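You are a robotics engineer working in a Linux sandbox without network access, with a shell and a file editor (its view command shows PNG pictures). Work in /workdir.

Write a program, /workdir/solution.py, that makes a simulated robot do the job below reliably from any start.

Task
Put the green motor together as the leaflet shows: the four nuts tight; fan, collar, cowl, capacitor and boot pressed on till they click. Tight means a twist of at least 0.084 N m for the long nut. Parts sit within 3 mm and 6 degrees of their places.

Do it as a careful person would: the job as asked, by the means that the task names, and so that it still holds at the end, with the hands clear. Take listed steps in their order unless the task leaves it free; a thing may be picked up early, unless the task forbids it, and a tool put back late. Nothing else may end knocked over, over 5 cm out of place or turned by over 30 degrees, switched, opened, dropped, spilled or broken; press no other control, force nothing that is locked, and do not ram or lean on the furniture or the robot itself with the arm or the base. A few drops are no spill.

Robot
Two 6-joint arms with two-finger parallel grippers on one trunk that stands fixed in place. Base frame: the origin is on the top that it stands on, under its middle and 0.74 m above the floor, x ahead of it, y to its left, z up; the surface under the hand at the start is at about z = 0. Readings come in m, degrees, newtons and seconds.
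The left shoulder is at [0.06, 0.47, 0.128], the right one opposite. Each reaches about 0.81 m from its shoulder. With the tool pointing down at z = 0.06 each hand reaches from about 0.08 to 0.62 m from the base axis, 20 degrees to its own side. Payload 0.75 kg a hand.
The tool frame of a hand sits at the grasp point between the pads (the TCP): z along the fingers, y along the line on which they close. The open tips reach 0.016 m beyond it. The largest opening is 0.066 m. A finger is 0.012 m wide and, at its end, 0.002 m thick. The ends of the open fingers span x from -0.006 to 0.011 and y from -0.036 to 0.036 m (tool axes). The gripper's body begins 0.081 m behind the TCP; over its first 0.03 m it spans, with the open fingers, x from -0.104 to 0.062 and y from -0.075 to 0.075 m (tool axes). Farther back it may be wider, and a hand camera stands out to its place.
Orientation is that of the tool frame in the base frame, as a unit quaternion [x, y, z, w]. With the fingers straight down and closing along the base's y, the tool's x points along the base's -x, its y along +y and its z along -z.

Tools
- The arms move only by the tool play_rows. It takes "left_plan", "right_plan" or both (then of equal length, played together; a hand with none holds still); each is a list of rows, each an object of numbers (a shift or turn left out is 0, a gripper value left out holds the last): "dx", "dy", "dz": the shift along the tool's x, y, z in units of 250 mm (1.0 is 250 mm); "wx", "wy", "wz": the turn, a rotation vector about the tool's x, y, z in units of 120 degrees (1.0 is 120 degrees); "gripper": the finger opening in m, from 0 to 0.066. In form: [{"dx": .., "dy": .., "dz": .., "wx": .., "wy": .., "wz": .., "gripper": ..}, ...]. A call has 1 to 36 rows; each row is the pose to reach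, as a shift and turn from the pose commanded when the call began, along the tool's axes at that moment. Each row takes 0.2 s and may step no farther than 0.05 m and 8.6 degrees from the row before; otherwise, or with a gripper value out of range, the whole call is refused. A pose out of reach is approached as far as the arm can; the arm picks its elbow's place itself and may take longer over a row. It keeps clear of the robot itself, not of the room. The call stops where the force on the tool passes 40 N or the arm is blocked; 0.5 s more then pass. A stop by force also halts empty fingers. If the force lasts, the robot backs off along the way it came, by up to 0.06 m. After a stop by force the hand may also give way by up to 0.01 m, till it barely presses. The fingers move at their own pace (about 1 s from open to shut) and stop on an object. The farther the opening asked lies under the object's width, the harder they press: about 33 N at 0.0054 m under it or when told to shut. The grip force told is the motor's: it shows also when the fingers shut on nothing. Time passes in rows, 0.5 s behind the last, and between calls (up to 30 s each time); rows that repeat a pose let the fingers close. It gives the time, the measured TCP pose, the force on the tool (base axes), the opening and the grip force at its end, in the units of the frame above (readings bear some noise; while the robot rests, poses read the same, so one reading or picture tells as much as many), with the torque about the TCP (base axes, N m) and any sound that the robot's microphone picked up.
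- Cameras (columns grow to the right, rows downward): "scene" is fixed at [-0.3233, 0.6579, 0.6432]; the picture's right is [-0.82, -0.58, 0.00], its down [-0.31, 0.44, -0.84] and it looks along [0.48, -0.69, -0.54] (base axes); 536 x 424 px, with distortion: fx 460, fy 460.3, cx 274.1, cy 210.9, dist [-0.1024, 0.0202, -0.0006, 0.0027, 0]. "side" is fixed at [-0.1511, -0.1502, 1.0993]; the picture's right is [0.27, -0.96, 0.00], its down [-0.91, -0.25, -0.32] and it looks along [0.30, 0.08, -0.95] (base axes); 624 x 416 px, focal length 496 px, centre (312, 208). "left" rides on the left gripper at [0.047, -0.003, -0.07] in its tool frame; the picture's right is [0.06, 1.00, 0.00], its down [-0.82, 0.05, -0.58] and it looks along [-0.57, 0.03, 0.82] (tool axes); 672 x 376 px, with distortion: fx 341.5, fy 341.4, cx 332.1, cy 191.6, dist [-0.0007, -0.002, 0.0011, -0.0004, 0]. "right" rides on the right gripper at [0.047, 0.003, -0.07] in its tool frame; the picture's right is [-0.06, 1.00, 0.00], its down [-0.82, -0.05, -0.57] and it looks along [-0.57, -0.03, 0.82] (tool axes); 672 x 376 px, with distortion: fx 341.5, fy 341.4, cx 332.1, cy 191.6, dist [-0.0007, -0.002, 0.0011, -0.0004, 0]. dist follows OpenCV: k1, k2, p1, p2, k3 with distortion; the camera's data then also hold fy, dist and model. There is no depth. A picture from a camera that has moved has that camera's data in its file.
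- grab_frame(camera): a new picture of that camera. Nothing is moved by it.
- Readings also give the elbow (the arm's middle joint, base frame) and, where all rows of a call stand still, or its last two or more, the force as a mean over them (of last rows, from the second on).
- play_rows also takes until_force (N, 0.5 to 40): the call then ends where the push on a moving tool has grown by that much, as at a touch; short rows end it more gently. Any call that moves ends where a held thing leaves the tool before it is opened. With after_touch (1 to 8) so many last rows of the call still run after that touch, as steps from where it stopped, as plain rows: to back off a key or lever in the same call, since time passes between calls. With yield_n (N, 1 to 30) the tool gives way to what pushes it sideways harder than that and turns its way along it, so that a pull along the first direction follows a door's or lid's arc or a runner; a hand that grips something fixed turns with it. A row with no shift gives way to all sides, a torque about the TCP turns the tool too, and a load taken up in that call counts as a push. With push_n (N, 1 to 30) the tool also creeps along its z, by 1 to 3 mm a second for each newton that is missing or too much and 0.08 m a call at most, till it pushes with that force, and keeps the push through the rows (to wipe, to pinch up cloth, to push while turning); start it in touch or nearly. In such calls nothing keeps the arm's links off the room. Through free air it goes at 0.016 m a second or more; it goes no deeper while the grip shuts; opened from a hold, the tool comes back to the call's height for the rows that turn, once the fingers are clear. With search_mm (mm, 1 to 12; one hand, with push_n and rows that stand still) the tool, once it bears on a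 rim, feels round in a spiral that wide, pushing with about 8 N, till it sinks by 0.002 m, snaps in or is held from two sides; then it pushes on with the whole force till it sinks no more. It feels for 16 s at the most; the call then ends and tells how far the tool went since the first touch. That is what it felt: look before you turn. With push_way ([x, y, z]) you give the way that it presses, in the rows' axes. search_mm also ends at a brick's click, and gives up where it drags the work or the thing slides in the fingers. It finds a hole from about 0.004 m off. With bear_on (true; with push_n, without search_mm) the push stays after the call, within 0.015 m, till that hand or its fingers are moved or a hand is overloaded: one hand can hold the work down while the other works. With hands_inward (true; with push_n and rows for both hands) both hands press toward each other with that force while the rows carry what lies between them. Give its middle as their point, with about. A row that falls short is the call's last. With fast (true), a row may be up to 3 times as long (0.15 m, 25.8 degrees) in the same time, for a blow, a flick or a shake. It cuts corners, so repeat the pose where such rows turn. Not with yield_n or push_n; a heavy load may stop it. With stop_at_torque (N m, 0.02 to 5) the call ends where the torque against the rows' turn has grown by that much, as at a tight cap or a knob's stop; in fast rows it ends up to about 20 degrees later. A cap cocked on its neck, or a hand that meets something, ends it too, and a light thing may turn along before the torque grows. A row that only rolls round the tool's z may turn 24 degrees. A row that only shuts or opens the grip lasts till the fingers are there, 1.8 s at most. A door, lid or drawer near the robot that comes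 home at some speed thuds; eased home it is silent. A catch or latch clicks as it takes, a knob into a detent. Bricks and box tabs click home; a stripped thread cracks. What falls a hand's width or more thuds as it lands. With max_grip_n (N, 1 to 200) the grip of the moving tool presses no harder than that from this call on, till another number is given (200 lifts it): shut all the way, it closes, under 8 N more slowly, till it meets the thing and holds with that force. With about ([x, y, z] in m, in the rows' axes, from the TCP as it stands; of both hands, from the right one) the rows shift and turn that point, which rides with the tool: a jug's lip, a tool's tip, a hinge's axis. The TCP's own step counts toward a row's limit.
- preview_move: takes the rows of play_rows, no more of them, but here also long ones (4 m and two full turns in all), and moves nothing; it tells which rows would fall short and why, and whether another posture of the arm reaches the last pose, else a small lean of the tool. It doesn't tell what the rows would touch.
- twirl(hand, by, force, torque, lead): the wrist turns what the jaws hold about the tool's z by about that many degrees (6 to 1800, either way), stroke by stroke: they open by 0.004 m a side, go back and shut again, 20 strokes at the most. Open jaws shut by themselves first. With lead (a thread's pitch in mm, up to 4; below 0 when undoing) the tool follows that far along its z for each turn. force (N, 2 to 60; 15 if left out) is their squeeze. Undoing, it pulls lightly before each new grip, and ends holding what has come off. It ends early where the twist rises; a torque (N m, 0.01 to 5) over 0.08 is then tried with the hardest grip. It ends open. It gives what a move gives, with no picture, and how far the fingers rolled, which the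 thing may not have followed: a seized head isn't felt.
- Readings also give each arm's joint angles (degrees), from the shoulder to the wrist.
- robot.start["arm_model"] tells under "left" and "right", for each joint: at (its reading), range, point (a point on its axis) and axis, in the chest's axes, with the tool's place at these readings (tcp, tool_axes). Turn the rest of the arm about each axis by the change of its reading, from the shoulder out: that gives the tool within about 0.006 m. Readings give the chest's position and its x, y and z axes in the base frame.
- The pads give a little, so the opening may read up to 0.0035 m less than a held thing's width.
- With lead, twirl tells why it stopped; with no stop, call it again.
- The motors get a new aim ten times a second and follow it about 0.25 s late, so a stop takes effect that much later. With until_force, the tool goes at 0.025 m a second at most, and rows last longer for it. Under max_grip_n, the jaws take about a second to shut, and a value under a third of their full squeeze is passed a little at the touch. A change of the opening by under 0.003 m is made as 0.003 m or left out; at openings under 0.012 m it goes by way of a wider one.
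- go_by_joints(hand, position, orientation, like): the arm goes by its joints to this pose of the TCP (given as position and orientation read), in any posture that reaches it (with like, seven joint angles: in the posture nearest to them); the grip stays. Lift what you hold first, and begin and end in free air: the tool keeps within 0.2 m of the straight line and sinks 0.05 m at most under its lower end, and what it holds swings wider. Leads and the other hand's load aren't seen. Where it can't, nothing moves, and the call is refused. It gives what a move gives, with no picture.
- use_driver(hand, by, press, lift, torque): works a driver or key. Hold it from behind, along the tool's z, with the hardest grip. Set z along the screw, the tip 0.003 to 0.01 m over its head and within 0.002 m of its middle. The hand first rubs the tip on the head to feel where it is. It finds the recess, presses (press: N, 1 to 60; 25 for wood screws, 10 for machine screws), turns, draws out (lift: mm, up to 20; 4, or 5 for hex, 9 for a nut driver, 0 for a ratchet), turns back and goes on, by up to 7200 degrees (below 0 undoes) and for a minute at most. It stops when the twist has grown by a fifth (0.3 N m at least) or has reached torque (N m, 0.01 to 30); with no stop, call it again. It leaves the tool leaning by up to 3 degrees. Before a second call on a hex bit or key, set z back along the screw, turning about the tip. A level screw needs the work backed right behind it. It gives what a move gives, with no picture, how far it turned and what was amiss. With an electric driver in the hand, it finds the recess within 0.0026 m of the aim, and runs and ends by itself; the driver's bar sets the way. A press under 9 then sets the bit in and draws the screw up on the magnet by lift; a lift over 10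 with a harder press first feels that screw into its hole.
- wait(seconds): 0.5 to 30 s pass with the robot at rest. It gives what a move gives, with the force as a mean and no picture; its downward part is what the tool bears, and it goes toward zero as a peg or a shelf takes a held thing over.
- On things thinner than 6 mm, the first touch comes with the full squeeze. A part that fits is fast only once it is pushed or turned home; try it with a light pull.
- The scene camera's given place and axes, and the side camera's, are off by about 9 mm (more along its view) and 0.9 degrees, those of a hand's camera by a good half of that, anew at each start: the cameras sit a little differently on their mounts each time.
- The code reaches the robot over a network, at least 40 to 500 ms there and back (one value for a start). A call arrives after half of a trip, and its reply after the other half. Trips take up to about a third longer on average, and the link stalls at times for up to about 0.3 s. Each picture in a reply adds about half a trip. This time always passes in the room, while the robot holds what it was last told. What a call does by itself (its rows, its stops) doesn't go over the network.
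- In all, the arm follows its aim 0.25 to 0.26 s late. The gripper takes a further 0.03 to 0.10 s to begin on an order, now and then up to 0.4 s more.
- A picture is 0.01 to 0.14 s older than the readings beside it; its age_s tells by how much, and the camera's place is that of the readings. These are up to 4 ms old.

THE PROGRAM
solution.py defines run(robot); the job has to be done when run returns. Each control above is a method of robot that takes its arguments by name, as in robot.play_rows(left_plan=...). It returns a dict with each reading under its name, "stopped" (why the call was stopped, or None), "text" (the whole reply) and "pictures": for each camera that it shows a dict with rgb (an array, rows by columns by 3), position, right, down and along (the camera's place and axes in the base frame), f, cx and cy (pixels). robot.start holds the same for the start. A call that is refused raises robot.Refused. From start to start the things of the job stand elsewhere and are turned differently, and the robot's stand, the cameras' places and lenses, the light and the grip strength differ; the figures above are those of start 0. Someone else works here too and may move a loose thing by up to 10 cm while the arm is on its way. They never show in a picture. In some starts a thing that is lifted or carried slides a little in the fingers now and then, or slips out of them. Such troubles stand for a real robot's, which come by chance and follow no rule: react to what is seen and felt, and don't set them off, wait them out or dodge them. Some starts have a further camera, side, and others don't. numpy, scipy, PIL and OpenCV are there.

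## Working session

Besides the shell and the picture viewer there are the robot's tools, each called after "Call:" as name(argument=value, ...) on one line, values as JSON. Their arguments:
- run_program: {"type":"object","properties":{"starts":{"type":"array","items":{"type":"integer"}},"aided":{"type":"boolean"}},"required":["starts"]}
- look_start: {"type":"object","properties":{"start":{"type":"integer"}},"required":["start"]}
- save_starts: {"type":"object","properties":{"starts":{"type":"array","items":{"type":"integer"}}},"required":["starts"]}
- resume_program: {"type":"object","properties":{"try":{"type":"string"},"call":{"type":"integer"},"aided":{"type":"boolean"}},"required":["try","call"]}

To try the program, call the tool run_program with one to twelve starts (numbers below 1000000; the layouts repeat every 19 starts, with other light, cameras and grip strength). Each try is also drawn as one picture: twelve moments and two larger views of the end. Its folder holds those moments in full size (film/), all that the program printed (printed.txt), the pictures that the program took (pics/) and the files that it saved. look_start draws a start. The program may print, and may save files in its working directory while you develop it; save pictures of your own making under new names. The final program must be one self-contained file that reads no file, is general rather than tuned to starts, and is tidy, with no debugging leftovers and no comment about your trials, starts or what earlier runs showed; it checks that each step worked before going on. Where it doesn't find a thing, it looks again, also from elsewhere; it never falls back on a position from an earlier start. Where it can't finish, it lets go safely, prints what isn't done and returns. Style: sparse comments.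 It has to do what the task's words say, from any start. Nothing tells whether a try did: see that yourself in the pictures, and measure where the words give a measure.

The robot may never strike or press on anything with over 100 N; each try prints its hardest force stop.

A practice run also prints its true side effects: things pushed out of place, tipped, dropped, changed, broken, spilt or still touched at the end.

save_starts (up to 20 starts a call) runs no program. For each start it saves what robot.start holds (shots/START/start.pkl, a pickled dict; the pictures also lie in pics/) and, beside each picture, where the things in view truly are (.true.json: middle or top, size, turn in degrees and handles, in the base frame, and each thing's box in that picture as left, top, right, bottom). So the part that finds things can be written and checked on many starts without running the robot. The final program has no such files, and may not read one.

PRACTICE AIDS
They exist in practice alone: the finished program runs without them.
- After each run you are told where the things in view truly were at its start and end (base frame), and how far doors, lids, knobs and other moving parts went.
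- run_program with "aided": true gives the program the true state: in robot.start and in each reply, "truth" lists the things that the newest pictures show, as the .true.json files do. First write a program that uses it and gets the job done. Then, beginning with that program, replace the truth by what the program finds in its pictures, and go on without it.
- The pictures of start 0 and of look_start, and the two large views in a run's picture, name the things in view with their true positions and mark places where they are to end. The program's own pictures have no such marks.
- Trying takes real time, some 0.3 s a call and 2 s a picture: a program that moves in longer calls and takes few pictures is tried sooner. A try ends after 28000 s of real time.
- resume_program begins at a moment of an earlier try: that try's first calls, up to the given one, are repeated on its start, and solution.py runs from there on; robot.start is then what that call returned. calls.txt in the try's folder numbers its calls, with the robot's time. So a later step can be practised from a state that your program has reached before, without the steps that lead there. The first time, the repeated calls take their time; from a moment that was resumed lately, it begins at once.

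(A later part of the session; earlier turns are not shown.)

```bash
cd /workdir; cat src/i_job.py
```

```text
# ---------------------------------------------------------------- the job

STROKE = 119.0
ATTEMPTS = 10


class Step:
    """One part's way in, by the heights of its foot.

    At each gate it has to pass a rim; a part that clicks comes to rest lead above its home till it is pressed.
    """

    def __init__(self, kind, guide, home, gates, lead=0.0, covers=(), angle=0):
        self.kind, self.guide, self.home, self.gates = kind, guide, home, gates
        self.rest, self.covers, self.angle = home + lead, covers, angle
        self.thing, self.tight, self.done = None, False, False


def steps():
    return [Step(ROTOR, "housing", ROTOR_HOME, (66.0,)),
            Step(SLINGER, "shaft", 105.5, (SHAFT_TOP,)),
            Step(BEARING, "shaft", 113.5, (SHAFT_TOP,)),
            Step(SHIELD, "shaft", RIM_TOP, (SHAFT_TOP - 18.2, STUD_TOP), covers=(SLINGER, BEARING)),
            *(Step(NUT, "stud", 114.8, (STUD_TOP,), angle=angle) for angle in (45, 225, 135, 315)),
            Step(SEAL, "shaft", 129.5, (SHAFT_TOP,)),
            Step(SPACER, "shaft", 137.5, (SHAFT_TOP,)),
            Step(FAN, "shaft", 146.6, (SHAFT_TOP,), 1.5),
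            Step(COLLAR, "shaft", 168.5, (SHAFT_TOP,), 1.5),
            Step(COWL, "housing", 114.6, (152.0, 119.3), 2.2, covers=(ROTOR, SEAL, SPACER, FAN, COLLAR)),
            Step(CAPACITOR, "cup", CUP_FLOOR, (CUP_TOP,), 5.5),
            Step(BOOT, "capacitor", CUP_FLOOR + 44.8, (CUP_FLOOR + 56,), 1.5)]


class Job(Hands):
    def __init__(self, robot):
        super().__init__(robot)
        self.steps = steps()
        self.troubles = (Trouble, robot.Refused, ValueError)

    def base(self, step):
        """The thing that guides a step's part."""
        guides = {"shaft": self.world.of(ROTOR), "cup": [self.cup], "capacitor": self.world.of(CAPACITOR)}
        return guides.get(step.guide, [self.housing])[0]

    def station_of(self, step, level):
        """The part's pose when its foot is at this level on its way in."""
        base = self.housing if step.kind is SHIELD and level < STUD_TOP + 10 else self.base(step)
        foot = {ROTOR: ROTOR_HOME, CAPACITOR: CUP_FLOOR}.get(base.kind, 0.0)
        offset = around(STUD_RADIUS if step.guide == "stud" else 0, step.angle, level - foot)
        return pose(carry(base.pose, offset), self.housing.pose[:3, :3])

    def above(self, step):
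        return {ROTOR: STUD_TOP + 10, SHIELD: SHAFT_TOP + 10, COWL: SHAFT_TOP + 10}.get(step.kind, step.gates[0] + 16)

    def stations(self, step):
        stations = [self.station_of(step, level) for level in (step.home + 4, step.gates[0], self.above(step))]
        return stations + [stations[0] @ pose(axes=rz(-STROKE * k / 4)) for k in range(1, 5) if step.kind is NUT]

    def fetch(self, step):
        """Gets the step's part into a hand that can put it in."""
        kind, tilts = step.kind, (0,) if step.kind is NUT else TILTS

        def onward(spot, room, bound):
            return min((cost + self.grasp(arm, kind, spot, tilt, room, bound - cost)[0] for cost, tilt, arm in ways), default=np.inf)

        for _ in range(10):
            for arm in self.arms:
                if arm.held:
                    return arm
            if all(t.missed for t in self.world.of(kind, "loose")):
                self.seek([kind])
            things = sorted((t for t in self.world.of(kind, "loose") if not t.missed), key=lambda t: abs(t.pose[1, 3]))
            if not things:
                raise Trouble("the %s was not found" % kind.name)
            things = [t for t in things if t.glimpse is None] or things
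            if things[0].glimpse is not None:
                self.confirm(things[0])
                continue
            if things[0].kind is not kind:
                self.stand_up(things[0])
                continue
            things = [t for t in things if t.kind is kind]
            cost, arm, tool, thing = min(((*self.choose(t, self.stations(step), tilts), t) for t in things), key=lambda plan: plan[0])
            if cost < np.inf:
                if cost > 14 and self.drag(thing, cost):
                    continue
                note("plan", kind.name, arm.side, cost, thing.pose[:3, 3], "tilt", 180 - lean_of(tool), arm.chain.joints(tool))  # dev
                self.take(arm, thing, tool)
                return arm
            room = Room(self.world)
            ways = sorted(((self.delivery(arm, kind, inverse(grasp_at(kind, 30, tilt)), self.stations(step), room)[0], tilt, arm)
                           for arm in self.arms for tilt in tilts[:3]), key=lambda way: way[0])[:3]
            ways = [way for way in ways if way[0] < np.inf]
            if not any(self.relay(thing, onward) for thing in things) and not self.drag(things[0]):
                break
        raise Trouble("the %s is out of reach" % kind.name)

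    def vantage(self, arm, step, tool):
        """A pose with a free straight way to this one, from which the held part does not hide where it is to go."""
        room, level = Room(self.world), min(step.gates[0] + 30 * (step.kind is ROTOR), SHAFT_TOP)
        level = SHAFT_TOP if step.kind in (SHIELD, COWL) else level
        mouth = carry(self.station_of(step, level), around({"stud": 3, "cup": 17, "capacitor": 15}.get(step.guide, 5), range(0, 360, 30)))
        ahead, best = unit(-tool[:3, 0] * [1, 1, 0]), (-1, tool)
        for offsets in (range(0, 22, 7), range(-10, -81, -10)):
            for by in offsets:
                moved = shifted(tool, by * ahead)
                if arm.reach(moved) is None or room.clearance(moved, arm.width, arm.burden) < 5:
                    break
                seen = carry(inverse(moved @ arm.mount), mouth)
                shown = (~screened([(fingers(round(arm.width)), inverse(arm.mount)), (arm.held.kind.solids, arm.seen)], seen)
                         & (np.abs(seen[:, 1] / seen[:, 2]) < 0.5)).mean() - abs(by) / 250
                if shown > best[0]:
                    best = shown, moved
        return best[1]

    def line_up(self, arm, step):
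        """Brings the held part over its place; gives the turn with which it is to go in."""
        kind = step.kind
        for _ in range(3):
            grip = arm.grip
            cost, yaw = self.delivery(arm, kind, grip, self.stations(step), Room(self.world))
            if yaw is None:
                raise Trouble("the %s cannot be brought to its place" % kind.name)
            tool = self.station_of(step, self.above(step)) @ pose(axes=rz(yaw)) @ inverse(grip)
            note("deliver", cost, yaw, arm.chain.joints(tool))  # dev
            self.travel(arm, self.vantage(arm, step, tool))
            self.inspect(arm)
            if norm(step_between(grip, arm.grip)) < 5:
                break
        return yaw

    def insert(self, arm, step):
        """Threads the held part on and takes it down to where it rests.

        The soft seal would be stripped out of the fingers, so it is let go once it is on the shaft.
        """
        kind, yaw = step.kind, self.line_up(arm, step)
        tool = lambda level: self.station_of(step, level) @ pose(axes=rz(yaw)) @ inverse(arm.grip)
        foot = lambda: self.level(arm.tool @ arm.grip)
        arm.glide(tool(self.above(step)))
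        self.left.clicks = self.right.clicks = 0
        for gate in step.gates:
            first, through = gate == step.gates[0], max(gate - 2.4, step.rest + 0.8)
            within = (0.5 if first and kind is not ROTOR else 0.9, 1.6, 1.2, 0.4 if kind is SHIELD else 5.0)
            for _ in range(4):
                arm.glide(tool(gate + 9), 6.0, free=first)
                self.look(arm, discover=False)
                arm.glide(tool(gate + 4.5), 2.5, free=first)
                contact = carry(arm.grip, {ROTOR: 33, SHIELD: 18.2 * first}.get(kind, 0) * UP)
                arm.settle(tool(gate - 2), contact, within, 6.0)
                self.look(arm, discover=False)
                arm.settle(tool(gate - 2), contact, 1.1 * np.array(within), 6.0)
                note_truth(kind)  # dev
                checkpoint(self, "gate " + kind.name)  # dev
                arm.plunge(contact, foot() - gate + 6)
                note("gate", gate, "foot", foot(), "off", carry(arm.tool, contact) - carry(tool(foot()), contact), arm.force)  # dev
                arm.wiggle(lambda: foot() > through)
                self.look(arm, discover=False)
                note_truth(kind)  # dev
                if foot() < through + 0.3:
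                    break
            else:
                raise Trouble("the %s does not go in" % kind.name)
        step.thing = arm.held
        if kind is NUT:
            self.screw(arm, step)
        elif kind is not SEAL:
            if foot() > step.rest + 8:
                arm.glide(tool(step.rest + 5), 5.0, free=False)
                note("near", foot(), arm.force)  # dev
            arm.plunge(arm.grip[:3, 3], foot() - step.rest + 3.5)
            note("seat", foot(), arm.force)  # dev
        self.release(arm, step)
        self.rise(arm)

    def level(self, place):
        return carry(inverse(self.housing.pose), place[:3, 3])[2]

    def fast(self, step):
        """Whether a part has been drawn tight or has clicked, if it is one that has to."""
        return step.tight if step.kind is NUT else step.rest == step.home or self.left.clicks + self.right.clicks > 0

    def book(self, step, level, yaw):
        """Notes that the step's part sits on its guide."""
        thing, place = step.thing, self.station_of(step, level)
        thing.pose, thing.state, thing.missed = place @ pose(axes=rz(yaw - heading(place[:, 0]))), "placed", False
        self.world.filter.reset(thing, variances(0.4, 0.4, 1.0, 0.5, 0.5, 2.0), self.base(step))

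    def release(self, arm, step):
        place = arm.tool @ arm.grip
        self.let_go(arm)
        level = step.home if self.fast(step) else self.level(place) if step.kind is NUT else step.rest
        self.book(step, level, heading(place[:, 0]))

    def check(self, step):
        """Looks for the part along its way in; gives the height of its foot."""
        thing, kind, world = step.thing, step.kind, self.world
        arm = min(self.arms, key=lambda arm: norm(arm.tool[:3, 3] - thing.middle))
        here = [self.look(arm)] if norm(arm.tool[:3, 3] - thing.middle) < 110 + kind.height else []
        for view in itertools.chain(here, self.watch(carry(thing.pose, min(kind.height, 90) * UP))):
            fit, booked = view.fits.get(thing), (self.level(thing.pose), heading(thing.pose[:, 0]))
            if not (fit and fit.score > 0.7 and fit.paint > 0.4):
                trials = []
                for level, yaw in itertools.product(np.arange(step.home, step.gates[0] + 3, 4), range(0, 1 + 45 * (kind is NUT), 15)):
                    self.book(step, level, booked[1] + yaw)
                    cocked = level > step.gates[0] - 8
                    trial = world.match(view, thing, variances(cocked, cocked, 2, [1 + 10 * cocked] * 2, 5))
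                    trials.append((trial.score * (trial.paint > 0.4) * (trial.count > 20), view.camera @ trial.place))
                score, place = max(trials, key=lambda trial: trial[0])
                note("along", kind.name, score, self.level(place), fit and fit.score, booked[0])  # dev
                better = score > (fit.score + 0.08 if fit and fit.paint > 0.4 else 0.6)
                self.book(step, *((self.level(place) + lean_of(place) // 6, heading(place[:, 0])) if better else booked))
                if not (better or fit and fit.paint > 0.4):
                    continue
            note("checked", kind.name, fit and fit.score, fit and fit.paint, step_between(self.station_of(step, step.home), thing.pose))  # dev
            note_truth(kind)  # dev
            return self.level(thing.pose)
        thing.last, thing.state, thing.missed, step.thing = thing.middle, "lost", True, None
        raise Trouble("the %s is not on its place" % kind.name)

    def press(self, step):
        """Presses a part home with the fingertips, which straddle the shaft."""
        checkpoint(self, "press " + step.kind.name)  # dev
        thing, kind, tip = step.thing, step.kind, np.array([PAD, 0, TIP])
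        fork, top = max(kind.width / 2 + 3.5, 12.2), carry(thing.pose, (kind.height + 5) * UP)
        tools = {yaw: pose(top - pointing(yaw, 0) @ tip, pointing(yaw, 0)) for yaw in range(0, 360, 10)}
        options, room = {yaw: (tool, backed(tool, HOVER)) for yaw, tool in tools.items()}, Room(self.world, [thing])
        _, yaw, arm = min(((*easiest(arm, options, room, fork + 10), arm) for arm in self.arms),
                          key=lambda way: way[0] + norm(way[2].tool[:3, 3] - top) / 100)
        if yaw is None:
            raise Trouble("the %s cannot be pressed" % kind.name)
        goal = self.approach(arm, thing, tools[yaw], fork + 10)
        for slack in (1.0, 1.1):
            arm.settle(shifted(goal(), -5 * UP), tip, slack * np.array((0.5 + (kind.width > 25), 1.8, 1.5, 8)), 4.5)
            if slack == 1:
                self.look(arm, discover=False)
        arm.open_to(fork)
        arm.failures.pop()
        foot, seen = lambda: self.level(arm.tool) - TIP - kind.height, self.level(thing.pose)
        if seen > step.rest + 4:
            tool, first = lambda level: shifted(goal(), (level - seen - 5) * UP), max(seen - 11, step.rest)
            arm.glide(tool(first), 2.5, start=goal(), free=False)
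            note("fork", first, foot(), arm.force)  # dev
            arm.wiggle(lambda: foot() > first + 4)
            if first > step.rest + 5:
                arm.glide(tool(step.rest + 5), 2.5, start=tool(first), free=False)
        arm.plunge(tip, foot() - step.rest + 3)
        note("touch", foot(), arm.width, carry(arm.tool, tip) - carry(goal(), tip), arm.force)  # dev
        for force in (14, 20, 25, 29, 33, 36, 39, 46):
            clicked = self.fast(step)
            done = arm.push(tip, force)
            note("push", force, self.level(arm.tool) - TIP - kind.height, carry(arm.tool, tip) - carry(goal(), tip), arm.force)  # dev
            if clicked or self.fast(step) and force > 30 or not done:
                break
        if done:
            arm.push(tip, 0)
        arm.glide(shifted(arm.tool, 6 * UP), 2.0, free=False)
        arm.open_to(fork + 20)
        self.book(step, step.home if self.fast(step) else step.rest, heading(thing.pose[:, 0]))
        self.rise(arm)

    def rescrew(self, step):
        """Takes a nut that is on its stud anew and screws it on."""
        thing, room = step.thing, Room(self.world, [step.thing])
        tools = {yaw: thing.pose @ grasp_at(NUT, yaw, 0) for yaw in range(30, 390, 60)}
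        options = {yaw: [backed(tool, HOVER)] + [thing.pose @ pose(axes=rz(-STROKE * k / 4)) @ grasp_at(NUT, yaw, 0) for k in range(5)]
                   for yaw, tool in tools.items()}
        _, yaw, arm = min(((*easiest(arm, options, room, NUT.width + 9), arm) for arm in self.arms), key=lambda way: way[0])
        if yaw is None:
            raise Trouble("the nut cannot be taken on its stud")
        self.clasp(arm, thing, tools[yaw])
        arm.failures.pop()
        self.screw(arm, step)
        self.release(arm, step)
        self.rise(arm)

    def screw(self, arm, step):
        """Runs a nut down its stud stroke by stroke and draws it tight."""
        checkpoint(self, "screw")  # dev
        foot = lambda: self.level(arm.tool @ arm.grip)
        start, level = arm.command[5], foot()
        for stroke in range(26):
            free = arm.send(arm.rolls(STROKE), stop_at_torque=0.06)
            note("stroke", stroke, free, foot(), arm.width, arm.reply[arm.side + "_torque"][2], arm.force)  # dev
            if not free and self.tighten(arm):
                step.tight = True
                return
            level = max(level - STROKE / 360, step.home)
            back = [arm.command] + arm.rolls((start - arm.command[5]) * arm.chain.sign)
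            rest = back[-1].copy()
            if stroke == 0 or not free:
                rest[:5] = (arm.q - arm.lag(arm.q, 0.5 * np.eye(6)[1]))[:5]
            rest[1] += 0.1 * np.clip(foot() - level, 0, 2)
            arm.send(back + [rest] * 2, [NUT.width + 7] * (len(back) + 1) + [NUT.width - 4])
            if arm.width < NUT.width - 3:
                raise Trouble("the nut has left the fingers")
        raise Trouble("the nut does not get tight")

    def tighten(self, arm):
        """Turns on slowly; tells whether the nut has stood up to a firm twist."""
        arm.open_to(0)
        twists = [0.0]
        for _ in range(12):
            arm.send(arm.rolls(1.5 if twists[-1] > 0.12 else 4))
            twists.append(arm.reply[arm.side + "_torque"][2])
            note("tighten", twists[-1], arm.q[5], arm.width)  # dev
            if min(twists[-2:]) > 0.17:
                arm.send(arm.rolls(-1))
                return True
        return False

    def recover(self, step):
        """Gets the hands empty and clear after a trouble."""
        for arm in self.arms:
            thing = arm.held
            if thing and arm.slipped and norm((arm.tool @ arm.grip - self.station_of(step, step.home))[:2, 3]) < 12:
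                step.thing = thing
            if thing and thing is step.thing:
                self.release(arm, step)
            elif thing and arm.slipped:
                self.let_go(arm)
            if thing or Room(self.world).clearance(arm.tool, arm.width) < 12 or arm.tool[2, 3] < 50:
                self.rise(arm)
                self.look(arm)
            if arm.held:
                self.set_down(arm)
            with suppress(Trouble):
                self.park(arm)

    def advance(self, step):
        """Takes a step on from wherever it stands, till it is seen to be done."""
        if not step.thing:
            self.insert(self.fetch(step), step)
        for tried in range(4):
            high = self.check(step) - step.home > (3.0 if tried or step.rest > step.home else 2.0)
            if self.fast(step) and not high:
                for kind in step.covers:
                    self.world.of(kind)[0].state = "covered"
                step.done = True
                return
            if step.kind is NUT:
                step.tight = False
                self.rescrew(step)
            else:
                self.press(step)
        raise Trouble("the %s does not go home" % step.kind.name)

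    def work(self):
        if not self.cup:
            self.survey()
            note_world(self)  # dev
        for step in self.steps:
            step.done |= step.kind.name in OPTS.get("skip", "")  # dev
            for attempt in itertools.count(1):
                try:
                    if attempt > 1:
                        self.recover(step)
                    if not step.done:
                        checkpoint(self, step.kind.name)  # dev
                        self.advance(step)
                    break
                except self.troubles as trouble:
                    note("TROUBLE", trouble, "" if isinstance(trouble, Trouble) else traceback.format_exc())  # dev
                    if "not found" in str(trouble) and DEV.get("lost") is step: raise  # dev
                    if "not found" in str(trouble): DEV["lost"] = step  # dev
                    if attempt == ATTEMPTS:
                        raise

    def finish(self):
        """Lets go of everything, takes the hands away and tells what is left."""
        left = [step for step in self.steps if not step.done]
        if left and self.cup:
            with suppress(*self.troubles):
                self.recover(left[0])
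        for arm in self.arms:
            with suppress(*self.troubles):
                self.park(arm)
        print("Not done: " + ", ".join(step.kind.name for step in left) if left else "The motor is put together.")


def run(robot):
    job = Job(robot)
    try:
        job.work()
    except Exception as trouble:
        note(traceback.format_exc())  # dev
        print("Stopped:", trouble)
    job.finish()
```

```bash
cd /workdir; cat src/h_hand.py; cat src/c_parts.py
```

```text
# ---------------------------------------------------------------- taking and putting down

TILTS = (0, 10, 20, -10, 30, -20, 40, -28)
HOVER = 45.0
SEAL_HELD = 19.35


def openings(kind):
    """Openings with which to come down on a thing: a roomy one and one for tight corners."""
    return min(kind.width + 16, OPEN), kind.width + 7


def grasp_at(kind, yaw, tilt):
    """The tool's pose in the frame of a thing that it grasps."""
    axes, sine = pointing(yaw, tilt), np.sin(np.radians(tilt))
    flat = kind.height < 20 and not kind.on_side
    tips = rz(yaw) @ ((10 if kind.wall else 4 * flat) * sine, kind.wall, kind.tips + 5.2 * abs(sine) * flat)
    return pose(tips + (kind.hold, 0, 0) - axes @ (kind.pad, 0, TIP), axes)


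def righted(kind, grip):
    """The stance that lies a quarter turn nearer to upright, and a held part's pose as such."""
    grip = grip @ pose(axes=rz(180 * (kind.period == 180 and grip[2, 0] > 0))) @ kind.turned
    if kind.on_side:
        return kind.base, grip
    return kind.base.lying, grip @ pose(axes=rz(heading(grip[2]))) @ inverse(kind.base.lying.turned)


def effort(arm, tools):
    """How awkward it is to pass through these poses; infinite if it cannot be done."""
    joints = []
    for tool in tools:
        joints.append(arm.reach(tool))
        if joints[-1] is None or abs(joints[-1][5] - joints[0][5]) > 180:
            return np.inf
    failed = sum(norm(tools[0] - other) < 25 and norm(step_between(tools[0], other)) < 25 for other in arm.failures)
    strain = lambda q: max(0, 50 - q[2], q[2] - 140) / 12 + max(0, 20 - q[4], q[4] - 110) / 5
    return 4 * failed + max(abs(q[5]) / 110 + abs(q[3]) / 40 + strain(q) for q in joints)


def easiest(arm, options, room, width, bound=np.inf, extra=lambda key: 0):
    """The effort and the key of the best among runs of poses, allowing for the room round them."""
    queue = sorted((effort(arm, tools) + extra(key), 0, key) for key, tools in options.items())
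    while queue and queue[0][0] < bound:
        cost, checks, key = heapq.heappop(queue)
        if checks == 2:
            return cost, key
        gap = min(arm.leeway(options[key][0], width), 14.0) if checks else 14.0
        for tool in () if checks else options[key]:
            gap = room.clearance(tool, width, most=gap) if gap > 2 else gap
        if gap > 2:
            heapq.heappush(queue, (cost + (14 - gap) / 3, checks + 1, key))
    return np.inf, None


class Hands(Bench):
    """Picks parts up and sets them down."""

    def grasp(self, arm, kind, place, tilt, room, bound=np.inf, yaws=None):
        """The effort and the tool's pose of the best grasp with this tilt."""
        skew = lambda yaw: abs(wrap(yaw - 30, 60)) / 7 * (kind is NUT)
        yaws = yaws or range(0, 360, 180 if kind.on_side else 10)
        tools = {yaw: place @ grasp_at(kind, yaw, tilt) for yaw in yaws if skew(yaw) < 3}
        options = {yaw: (tool, backed(tool, HOVER), shifted(tool, 35 * UP)) for yaw, tool in tools.items()}
        for extra, width in zip((0, 4), openings(kind)):
            cost, yaw = easiest(arm, options, room, width, bound - extra, skew)
            if yaw is not None:
                break
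        return cost + extra, tools.get(yaw)

    def upending(self, kind, place, room, bound=np.inf):
        """The effort, arm and grasp that best take a fallen thing with the hand tilted far, a lying one from its top end."""
        best = (bound, None, None)
        for arm, tilt in itertools.product(self.arms, (44, 38, -35, -29) if kind.on_side else (44, -35)):
            extra = (44 - abs(tilt)) / 6
            yaws = kind.on_side and range(180 * (tilt > 0), 180 * (tilt > 0) + 360, kind.period)
            cost, tool = self.grasp(arm, kind, place, tilt, room, best[0] - extra, yaws)
            if tool is not None:
                best = cost + extra, arm, tool
        return best

    def delivery(self, arm, kind, grip, stations, room, bound=np.inf, keyed=True):
        """The effort and the part's turn with which it best passes through these poses."""
        yaws = range(0, 360, kind.period if keyed and (kind is SHIELD or kind.on_side) else 10)
        options = {yaw: [place @ pose(axes=rz(yaw)) @ inverse(grip) for place in stations] for yaw in yaws}
        return easiest(arm, options, room, kind.width + 9, bound)

    def choose(self, thing, stations, tilts):
        """The effort, arm and grasp that best take a thing to its stations."""
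        room, best = Room(self.world, [thing]), (np.inf, None, None)
        for tilt, arm in itertools.product(tilts, self.arms):
            cost = abs(tilt - 5) / 12
            taking, tool = self.grasp(arm, thing.kind, thing.pose, tilt, room, best[0] - cost)
            if tool is not None:
                cost += taking
                cost += self.delivery(arm, thing.kind, inverse(tool) @ thing.pose, stations, room, best[0] - cost)[0]
                if cost < best[0]:
                    best = cost, arm, tool
        return best

    def free_spots(self, thing):
        """Upright poses on the bench with room round them, the roomiest first."""
        points = Room(self.world, [thing]).points[:, :2]
        spots = np.mgrid[-15:331:15.0, -360:361:15.0].reshape(2, -1).T
        gaps = np.minimum(cKDTree(points).query(spots)[0] - thing.kind.radius, 60)
        return [(gap, pose((*spot, 0))) for gap, spot in sorted(zip(gaps, spots.tolist()), reverse=True) if gap > 18]

    def approach(self, arm, thing, tool, width):
        """Takes the hand down to a pose at a thing, correcting by sight; gives that pose as it now stands."""
        kind, planned = thing.kind, thing.pose

        def goal():
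            keyed, moved = kind is NUT or kind.on_side, step_between(planned, thing.pose)
            if thing.kind is not kind or norm(moved[:3]) > 12 or keyed and abs(moved[5]) > 35:
                raise Trouble("the %s is not as it had been" % kind.name)
            if keyed:
                return upright(thing.pose, thing.pose[2, 3]) @ inverse(planned) @ tool
            return shifted(tool, (thing.pose - planned)[:3, 3])

        arm.failures.append(tool)
        self.travel(arm, backed(tool, HOVER), width and max(width, min(kind.width + 16, OPEN) * (thing.state == "loose")))
        for gap in (14 + kind.height - kind.tips if kind.height < 30 else 20, 0):
            view = self.look(arm)
            if thing not in view.fits and thing.state != "placed" and (gap or width):
                self.world.miss(thing)
                raise Trouble("the %s was not where it had been" % kind.name)
            if Room(self.world, [thing]).clearance(goal(), width) < 0:
                raise Trouble("something is in the way of the %s" % kind.name)
            if not gap and arm.width > width + 3:
                arm.open_to(width)
                arm.glide(backed(goal(), 4 + kind.height - kind.tips if kind.height < 30 else 12), 5.0)
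                arm.settle(backed(goal(), norm((goal() - arm.tool)[:3, 3])), (PAD, 0, TIP), (0.8, 1.5, 1.5, 3))
            arm.glide(backed(goal(), gap), 5.0)
        return goal

    def clasp(self, arm, thing, tool):
        """Closes the fingers on a thing with the grasp that was planned for it."""
        kind, (wide, narrow) = thing.kind, openings(thing.kind)
        width = wide if min(Room(self.world, [thing]).clearance(tool, wide), arm.leeway(tool, wide)) > 2 else narrow
        goal = self.approach(arm, thing, tool, width)
        within = (1.0 if kind.base is NUT else 1.4, 0.9 if kind.height < 20 else 2.0, 1.5, 3.0)
        arm.settle(goal(), (PAD, 0, TIP), within)
        self.look(arm, discover=False)
        arm.settle(goal(), (PAD, 0, TIP), 1.2 * np.array(within))
        grip = inverse(arm.tool) @ thing.pose
        if kind.base is SEAL:
            arm.pinch(SEAL_HELD)
            grip = inverse(arm.tool) @ thing.pose
        else:
            arm.open_to(0, kind.squeeze)
        note("closed", kind.name, arm.width, arm.reply[arm.side + "_finger_force"], grip[:3, 3])  # dev
        if not min(kind.width, kind.base.width) - 4.5 < arm.width < kind.width + 2.5 + 3 * bool(kind.wall):
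            arm.open_to(width)
            if thing.state != "placed":
                self.world.miss(thing)
            raise Trouble("the fingers missed the %s" % kind.name)
        grip[1, 3] -= carry(grip, (kind.hold, 0, kind.tips))[1] + kind.wall
        if kind.base is NUT and arm.width < NUT.width + 0.3:
            grip = grip @ kind.turned
            grip = grip @ pose(axes=rz(wrap(heading(grip[1]), 60))) @ inverse(kind.turned)
        arm.held, arm.seen, arm.gauge, arm.slipped, thing.state = thing, inverse(arm.mount) @ grip, kind.width, False, "held"

    def take(self, arm, thing, tool, lift=35 * UP):
        self.clasp(arm, thing, tool)
        arm.load = thing.kind.mass
        arm.glide(shifted(arm.tool, lift), 6.0, free=False)
        self.inspect(arm)
        arm.failures.pop()

    def stand_up(self, thing):
        """Turns a fallen part a quarter toward upright, after moving it to where there is room for that if need be.

        The rotor is lifted by its shaft till it hangs, and stays in the hand.
        """
        kind, onward = thing.kind, lambda spot, room, bound: self.upending(thing.kind, spot, room, bound)[0]
        _, arm, tool = self.upending(kind, thing.pose, Room(self.world, [thing]))
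        if arm is None:
            if not self.relay(thing, onward) and not self.drag(thing):
                raise Trouble("the %s cannot be stood up" % kind.name)
            return
        note("stand up", kind.name, type(kind).__name__, arm.side, _, 180 - lean_of(tool), arm.chain.joints(tool))  # dev
        self.take(arm, thing, tool, thing.pose[:3, :3] @ (-60, 0, 160) if kind.base is ROTOR else 35 * UP)
        thing.kind, grip = righted(kind, arm.grip)
        arm.seen = inverse(arm.mount) @ grip
        if kind.base is not ROTOR:
            self.set_down(arm, self.landing(thing, [(0, arm, grip)], onward)[1] if thing.kind.on_side else None)

    def inspect(self, arm):
        if not self.look(arm).gripped:
            arm.open_to(0, arm.held.kind.squeeze)
            raise Trouble("the %s is not in the fingers as it should be" % arm.held.kind.name)

    def let_go(self, arm):
        """Opens the fingers and books the part as standing on the bench under them."""
        thing, arm.held, arm.load = arm.held, None, 0.0
        place = upright(arm.tool @ arm.grip, ROTOR_IN_BLOCK * (thing.kind is ROTOR))
        self.world.put(thing, thing.kind, place, variances(2, 2, 0.1, 0.1, 0.1, 8))
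        thing.missed, thing.fallen = arm.slipped, thing.fallen or arm.slipped
        arm.open_to(arm.gauge + 10)

    def rise(self, arm):
        """Takes a hand straight up out of wherever it has got to, or else back along its fingers."""
        room, tool = Room(self.world), arm.tool
        height = next((h for h in range(25, 150, 10) if room.clearance(shifted(tool, h * UP), arm.width, arm.burden) > 5), 35)
        for goal in (shifted(tool, height * UP), backed(tool, HOVER + 20)):
            with suppress(Trouble):
                arm.glide(goal, 5.0, free=False)
                return arm.sync()

    def set_down(self, arm, given=None):
        """Stands the held part on a spot that is given or near, as level as the hand allows; the rotor in its block."""
        thing, room = arm.held, Room(self.world)
        merit = lambda option: option[0] - norm((option[1] - arm.tool)[:2, 3]) / 8
        spots = [given] * (given is not None) + [s for _, s in sorted(self.free_spots(thing), key=merit, reverse=True)[:120:4]]
        if thing.kind is ROTOR:
            spots = [shifted(self.world.of(BLOCK)[0].pose, ROTOR_IN_BLOCK * UP)]

        def grip():
            axis = np.cross(arm.grip[:3, 2], -UP)
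            return pose(arm.grip[:3, 3], turn(unit(axis) * min(lean, 180 - lean_of(arm.grip))) @ arm.grip[:3, :3])

        def tool(height):
            place = spot @ pose(axes=rz(yaw)) @ inverse(grip())
            return shifted(place, (spot[2, 3] + height - carry(place @ arm.grip, thing.kind.cloud)[:, 2].min()) * UP)

        for lean, spot in itertools.product((0, 6, 12, 18, 25, 35, 90), spots):
            yaw = self.delivery(arm, thing.kind, grip(), [shifted(spot, h * UP) for h in (0, 30)], room, keyed=spot is given)[1]
            if yaw is not None and room.route(arm, tool(30), arm.width):
                break
        else:
            raise Trouble("the %s cannot be set down" % thing.kind.name)
        note("set down", lean, spot[:2, 3], 180 - lean_of(tool(0)), arm.chain.joints(tool(0)))  # dev
        self.travel(arm, tool(30))
        self.look(arm)
        if thing.kind is ROTOR:
            arm.settle(tool(26), arm.grip[:3, 3], (0.7, 2, 1.5, 8))
        arm.glide(tool(4), 6.0)
        arm.glide(tool(-1), 2.0, free=False)
        self.let_go(arm)
        arm.glide(shifted(backed(arm.tool, 25), 15 * UP))
        self.look(arm)

    def landing(self, thing, ways, onward):
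        """Picks one of these ways (effort, arm, grip) and the free spot from which a thing then goes on most easily."""
        kind, room, best = thing.kind, Room(self.world, [thing]), (np.inf, None, None)
        spots = [spot for spot in self.free_spots(thing) if abs(spot[1][1, 3]) < 200 and ways]
        for (gap, spot), yaw in itertools.product(spots[:40:3] + spots[40::7], range(0, kind.period, 60) if kind.on_side else [0]):
            spot = spot @ pose(axes=rz(yaw))
            bound = best[0] - ways[0][0] - (60 - gap) / 20
            further = onward(spot, room, bound)
            for way in ways * bool(further < bound):
                cost, arm, grip = way
                cost += further + (60 - gap) / 20
                cost += self.delivery(arm, kind, grip, [spot, shifted(spot, 30 * UP)], room, best[0] - cost)[0]
                if cost < best[0]:
                    best = cost, way, spot
        return best[1:]

    def relay(self, thing, onward):
        """Moves a thing to a spot from which it can go on; tells whether there was a way."""
        room = Room(self.world, [thing])
        grasps = [(*self.grasp(arm, thing.kind, thing.pose, tilt, room), arm) for arm in self.arms for tilt in TILTS]
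        ways = [(cost, arm, inverse(tool) @ thing.pose) for cost, tool, arm in grasps if tool is not None]
        way, spot = self.landing(thing, sorted(ways, key=lambda way: way[0])[:3], onward)
        if way:
            _, arm, grip = way
            note("relay", _, arm.side, 180 - lean_of(grip), spot[:2, 3])  # dev
            self.take(arm, thing, thing.pose @ inverse(grip))
            self.set_down(arm, spot)
        return bool(way)

    def drag(self, thing, bound=np.inf):
        """Draws a flat thing out of a corner with the shut fingers on top of it; tells whether there was a way."""
        kind, room, best = thing.kind, Room(self.world, [thing]), (bound,)
        heights = room.points[:, 2] - thing.pose[2, 3]
        low, high = (cKDTree(room.points[(heights > 0.8) & (heights < level), :2]) for level in (kind.height + 3, 200))
        moves = []
        for way, length in itertools.product(range(0, 360, 15), (25, 40, 55)):
            track = thing.pose[:2, 3] + around(np.linspace(0, length, 8), [way] * 8)[:, :2]
            gaps = low.query(track)[0] - kind.radius
            if gaps.min() > min(gaps[0], 3) - 0.7 and gaps[-1] > 6:
                moves.append((high.query(track[-1])[0] - length / 10, way, length))
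        for _, way, length in sorted(moves, reverse=True)[:8]:
            move = around(length, way)
            onward = min(self.grasp(arm, kind, shifted(thing.pose, move), tilt, room, 9)[0] for arm in self.arms for tilt in TILTS)
            tools = {}
            for yaw, tilt in itertools.product(range(0, 360, 10), (20, -20, 30, -28, 40)):
                axes = pointing(yaw, tilt)
                corner = axes @ (PAD + 4 * np.sign(tilt), 0, TIP)
                tools[yaw, tilt] = pose(thing.pose[:3, 3] + (kind.height + 3) * UP - corner, axes)
            options = {key: (tool, backed(tool, HOVER), shifted(tool, move - 6 * UP)) for key, tool in tools.items()}
            for arm in self.arms:
                cost, key = easiest(arm, options, room, 0)
                if cost + min(onward, 20) < best[0]:
                    best = cost + min(onward, 20), arm, tools[key], move
        if best[0] == bound or kind.height > 25:
            return False
        cost, arm, tool, move = best
        note("drag", cost, arm.side, 180 - lean_of(tool), move)  # dev
        arm.open_to(0)
        tool = self.approach(arm, thing, tool, 0)()
        arm.settle(tool, (PAD, 0, TIP), (1.5, 1.5, 3, 5))
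        arm.plunge((PAD, 0, TIP), 8)
        arm.glide(shifted(tool, move - 8 * UP), 3.0, start=shifted(tool, -8 * UP), free=False)
        place = shifted(thing.pose, move)
        self.world.put(thing, kind, upright(place, self.world.ground(place[:3, 3])))
        self.rise(arm)
        arm.open_to(OPEN / 2)
        self.look(arm)
        return True


# ---------------------------------------------------------------- the hand and the parts

SHARP = 1
PAD = 3.5
TIP = 16.0
STUD_RADIUS = 56.0
STUD_ANGLES = (45, 135, 225, 315)
STUD_TOP = 125.5
PLATE, PLATE_TOP = 67.5, 6.2
RIM_TOP = 105.5
CUP_RADIUS = 73.0
CUP_TOP = 73.3
CUP_FLOOR = 54.0
ROTOR_HOME, ROTOR_IN_BLOCK = 14.0, 8.0
SHAFT_TOP = 179.0


@lru_cache
def fingers(width):
    """What the two fingers fill at this opening, in the tool's frame."""
    blade = [(-1.6, 0, 16), (8.8, 0, 16), (-1.6, 2, 16), (8.8, 2, 16), (17, 4, -30), (17, 23.5, -30),
             (-20.2, 5.1, -35), (-20.2, 24, -35)]
    root = [(x, y, z) for x in (-22, 18) for y, z in ((5, -30), (24, -30), (42, -66), (42, -81), (5, -81))]
    return [Block([(x, way * (y + width / 2), z) for x, y, z in part]) for part in (blade, root) for way in (-1, 1)]


def finger_edges(width):
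    """Thin slices whose outlines are those of the fingers' ends."""
    face = [(8.8, 0, 16), (-1.6, 0, 16), (15.2, 18.4, -20), (-20.2, 5.1, -35)]
    return [Wire(np.array(face) * [1, way, 1] + [0, way * width / 2, 0], ((0, 1), (0, 2), (1, 3))) for way in (-1, 1)]


def cuboid(xs, ys, zs):
    return Block(list(itertools.product(xs, ys, zs)))


BODY = [cuboid((-34, 34), (-76, 76), (-130, -81)), cuboid((0, 70), (-26, 26), (-111, -62)),
        cuboid((-110, 0), (-36, 36), (-180, -84)), cuboid((-45, 62), (-55, 55), (-235, -110))]
MAST = [Lathe((0, 0), (50, 0), (50, 46), (43, 48), (43, 72), (35, 75), (35, 120), (0, 120)),
        Block([p + c for p in around(28, range(0, 360, 45)) for c in ([0, 0, 100], [-160, 0, 565])])]
PEDESTALS = [solid for y in (-470, 470) for solid in (
    Lathe((0, 0), (105, 0), (105, 8), (70, 10), (0, 10), at=(60, y)),
    Lathe((0, 10), (70, 10), (70, 85), (58, 88), (58, 165), (0, 165), at=(60, y)),
    cuboid((-140, 0), (y - 52, y + 52), (0, 70)))]


class Kind:
    """A sort of thing, with its origin under its middle.

    paint lists coloured bands as (colour, inner radius, outer radius, height); width is what the
    fingers close on, tips the height at which their ends do it, and period the turn after which
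    it looks the same (0 if it is round).
    """

    def __init__(self, name, solids, paint, width=0.0, tips=0.0, period=0, mass=0.0, gap=6.0, pad=PAD, squeeze=200):
        self.name, self.solids, self.paint, self.width, self.tips = name, solids, paint, width, tips
        self.period, self.mass, self.pad, self.squeeze = period, mass, pad, squeeze
        self.spots = [(colour, np.vstack([around(r, range(0, 360, 24), z) for r in np.linspace(inner, outer, 3)]))
                      for colour, inner, outer, z in paint]
        self.cloud = cloud(solids, gap)
        self.height = self.cloud[:, 2].max()
        self.radius = norm(self.cloud[:, :2], axis=1).max()
        self.middle = (self.cloud.min(0) + self.cloud.max(0)) / 2
        self.size = norm(self.cloud - self.middle, axis=1).max()
        self.base, self.turned, self.on_side, self.hold, self.wall = self, pose(), False, 0.0, 0.0
        self.lying = self.inverted = self.twin = None


class Stance(Kind):
    """A part that is not upright. turned is its own frame in this one; twin is what it may be mistaken for."""

    def __init__(self, base, turned, paint, width, tips, period):
        super().__init__(base.name, [Turned(solid, turned) for solid in base.solids], [paint], width or base.width, tips,
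                         period, base.mass, squeeze=base.squeeze)
        self.base, self.turned = base, turned


class Lying(Stance):
    """A part on its side, with its top toward x. centre and hold are heights on the upright part."""

    def __init__(self, base, colour, level, centre, hold=None, width=None, period=180):
        paint = (colour, 0, centre, 1.5 * level) if level > 40 else (colour, 0, 0.5 * min(level, centre), 2 * level)
        super().__init__(base, pose((-centre, 0, level), ry(90)), paint, width, level - 1 - level / 8, period)
        if level > 40:
            self.spots = [(colour, self.cloud[::15])]
        base.lying, self.on_side, self.hold = self, True, (hold or centre) - centre
        self.twin = self if period == 360 else None


class Inverted(Stance):
    """A part on its head. One that is too wide for the fingers is taken by its wall."""

    def __init__(self, base, paint, tips, wall=0.0):
        super().__init__(base, pose(base.height * UP, ry(180)), paint, 3.0 * bool(wall), tips, 0)
        base.inverted, base.twin, self.twin, self.wall = self, self, base, wall


def lug(angle, start, half, low, high):
    corners = np.array([(x, y, 0) for x in (start, STUD_RADIUS - 2) for y in (-half, half)])
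    return prism(corners @ rz(angle).T, low, high + 0.3, seen=False)


def housing_solids():
    solids = [Lathe((23.1, 30), (45.3, 30), (45.3, RIM_TOP, SHARP), (40.1, RIM_TOP, SHARP), (40.1, 94.8),
                    (23.1, 94.8, SHARP)),
              Lathe((0, 6), (36, 6), (36, 28), (50, 28), (50, 99), (46, 99), (46, 92), (22, 92), (22, 34), (0, 34),
                    seen=False),
              Lathe((28, 94), (38, 94), (38, 104), (28, 104), seen=False),
              box(PLATE, PLATE, 0, PLATE_TOP),
              prism([(x, y) for x in (-65.5, -54.5) for y in (-49, 49)], 6, 7.1, seen=False)]
    for angle in STUD_ANGLES:
        at = around(STUD_RADIUS, angle)
        solids.append(Lathe((0, RIM_TOP), (3, RIM_TOP), (3, STUD_TOP - 0.6), (2.4, STUD_TOP), (0, STUD_TOP), at=at))
        solids.append(Lathe((0, 28), (7, 28), (7, 38), (3, 38), (3, 97), (7, 97), (7, RIM_TOP), (0, RIM_TOP),
                            at=at, seen=False))
        solids.append(lug(angle, 43, 6.5, 97, RIM_TOP))
        solids.append(Lathe((0, 6), (6.8, 6), (5.8, 11.8), (0, 11.8), at=around(82.7, angle), seen=False))
    return solids


def shield_solids():
    solids = [Lathe((13, 0), (44.9, 0), (44.9, 8.4, SHARP), (40.8, 8.4), (40.8, 12.8, SHARP), (39.8, 13.8),
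                    (37, 13.8, SHARP), (37, 9), (18.8, 9), (18.8, 23.2, SHARP), (18, 24), (5.9, 24, SHARP),
                    (5.9, 18.2), (13, 18.2))]
    for angle in STUD_ANGLES:
        solids.append(Lathe((3.55, 0), (7.85, 0), (7.85, 8.3, SHARP), (7.35, 8.8), (3.55, 8.8, SHARP),
                            at=around(STUD_RADIUS, angle)))
        solids.append(lug(angle, 42, 6.5, 0, 8.4))
    return solids


HOUSING = Kind("housing", housing_solids(), [("copper", 29, 36, 104), ("green", 41.5, 44, RIM_TOP)], period=90)
CUP = Kind("cup", [Lathe((0, 48.3), (18.8, 48.3), (18.8, CUP_TOP, SHARP), (15.7, CUP_TOP, SHARP), (15.7, CUP_FLOOR),
                         (0, CUP_FLOOR))], [])
BLOCK = Kind("block", [box(36, 36, 0, 29.5)], [("wood", 16, 33, 29.5)], period=90)
LEAFLET = Kind("leaflet", [Block([(x, y, z) for y in (-210, 210) for x, z in ((0, 0), (135, 265), (138, 263), (3, 0))]),
                           prism([(3, -210), (3, 210), (193, -210), (193, 210)], 0, 2)], [], gap=14)
ROTOR = Kind("rotor", [Lathe((0, 0), (5, 0), (5, 21), (13, 21), (13, 29), (7, 29), (7, 31), (19.7, 31),
                             (22.5, 36.5, SHARP), (22.5, 78.5, SHARP), (19.7, 84.3, SHARP), (7, 84.3),
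                             (7, 91.5, SHARP), (5, 91.5), (5, 164), (4, 165), (0, 165))],
             [("grey", 9, 18, 84.3)], 10, 115, mass=0.8)
STAND = Kind("stand", BLOCK.solids + [Turned(ROTOR.solids[0], pose(ROTOR_IN_BLOCK * UP))], BLOCK.paint, period=90)
SLINGER = Kind("slinger", [Lathe((6.2, 0), (15, 0), (15, 5.35), (12.4, 8), (6.5, 8), (5.2, 6.8, SHARP), (5.2, 0.8))],
               [("white", 8.3, 12, 8)], 30, 2)
BEARING = Kind("bearing", [Lathe((5.9, 0), (13, 0), (13, 7.15, SHARP), (12.15, 8), (10.95, 7.5, SHARP),
                                 (7.4, 7.5, SHARP), (6.4, 8), (5.35, 6.95, SHARP), (5.35, 0.15))],
               [("pink", 8.3, 9.8, 7.6), ("grey", 11.8, 12.2, 8)], 26, 2)
SHIELD = Kind("end shield", shield_solids(), [("green", 8, 17, 24), ("green", 21, 35, 9)], 37.5, 15, period=90, mass=0.1)
NUT = Kind("nut", [prism(around(7.68, range(30, 390, 60)), 0, 14.2),
                   Lathe((3, 0), (3.5, 0), (3.5, 14.19), (3, 14.3, SHARP))], [("steel", 4.2, 5.6, 14)], 13, 6.5, period=60, pad=0.5)
SEAL = Kind("dust seal", [Lathe((5.4, 0), (9.15, 0), (10, 0.85), (10, 7.15), (9.15, 8, SHARP), (5.85, 8),
                                (5.45, 6.7, SHARP))], [("black", 6.5, 8.8, 8)], 20, 2.4, squeeze=4)
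SPACER = Kind("spacer", [Lathe((5.6, 0), (7.95, 0), (7.95, 7.8, SHARP), (7.75, 8), (6.05, 8, SHARP), (5.6, 7.3))],
              [("brass", 6.1, 7.4, 8)], 16, 2)
FAN = Kind("fan", [Lathe((5.2, 0), (37, 0), (37, 2.4), (11, 2.4), (11, 22, SHARP), (5.2, 22, SHARP))],
           [("yellow", 13, 34, 2.4)], 22, 13)
COLLAR = Kind("collar", [Lathe((5.3, 0), (8.5, 0), (8.5, 8.5), (8, 9), (6.15, 9, SHARP), (5.3, 8.3))],
              [("red", 6.2, 7.8, 9)], 17, 2.5)
COWL = Kind("cowl", [Lathe((42.5, 0), (44, 0), (44, 50), (43, 50.8), (41.7, 50.8, SHARP), (41.7, 49.2),
                           (22, 49.2), (22, 67.3), (21, 68.5), (0, 68.5), (0, 48), (42.5, 48))],
            [("black", 23, 41, 49.5)], 44, 54, mass=0.08)
CAPACITOR = Kind("capacitor", [Lathe((0, 0), (3.2, 0, SHARP), (8.2, 0, SHARP), (10.6, 0, SHARP), (13.3, 0), (15, 1.7, SHARP),
                                     (15, 54.3, SHARP), (13.3, 56), (0, 56))],
                 [("white", 0, 12, 56)], 30, 42, mass=0.05)
BOOT = Kind("boot", [Lathe((16.4, 0), (17.7, 0), (18, 0.3), (18, 13.3, SHARP), (16, 15), (0, 15), (0, 11.2),
                           (15.4, 11.2, SHARP), (15.4, 1, SHARP))],
            [("blue", 0, 15, 15)], 36, 5, squeeze=8)
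LYING = (Lying(NUT, "steel", 6.65, 7.1, width=15), Lying(SLINGER, "white", 15, 3, period=360),
         Lying(BEARING, "steel", 13, 4), Lying(SEAL, "black", 10, 4), Lying(SPACER, "brass", 8, 4),
         Lying(COLLAR, "red", 8.5, 4.5), Lying(CAPACITOR, "white", 15, 28, 38, period=360),
         Lying(BOOT, "blue", 18, 7.5, period=360), Lying(COWL, "black", 44, 25, 57, period=360),
         Lying(ROTOR, "black", 22.5, 58, 122, period=360))
INVERTED = (Inverted(SLINGER, ("white", 8.3, 12, 8), 2), Inverted(CAPACITOR, ("white", 4.5, 7, 56), 42),
            Inverted(BOOT, ("blue", 0, 15, 15), 5), Inverted(COWL, ("black", 23, 41, 68.5), 58, 43))
```

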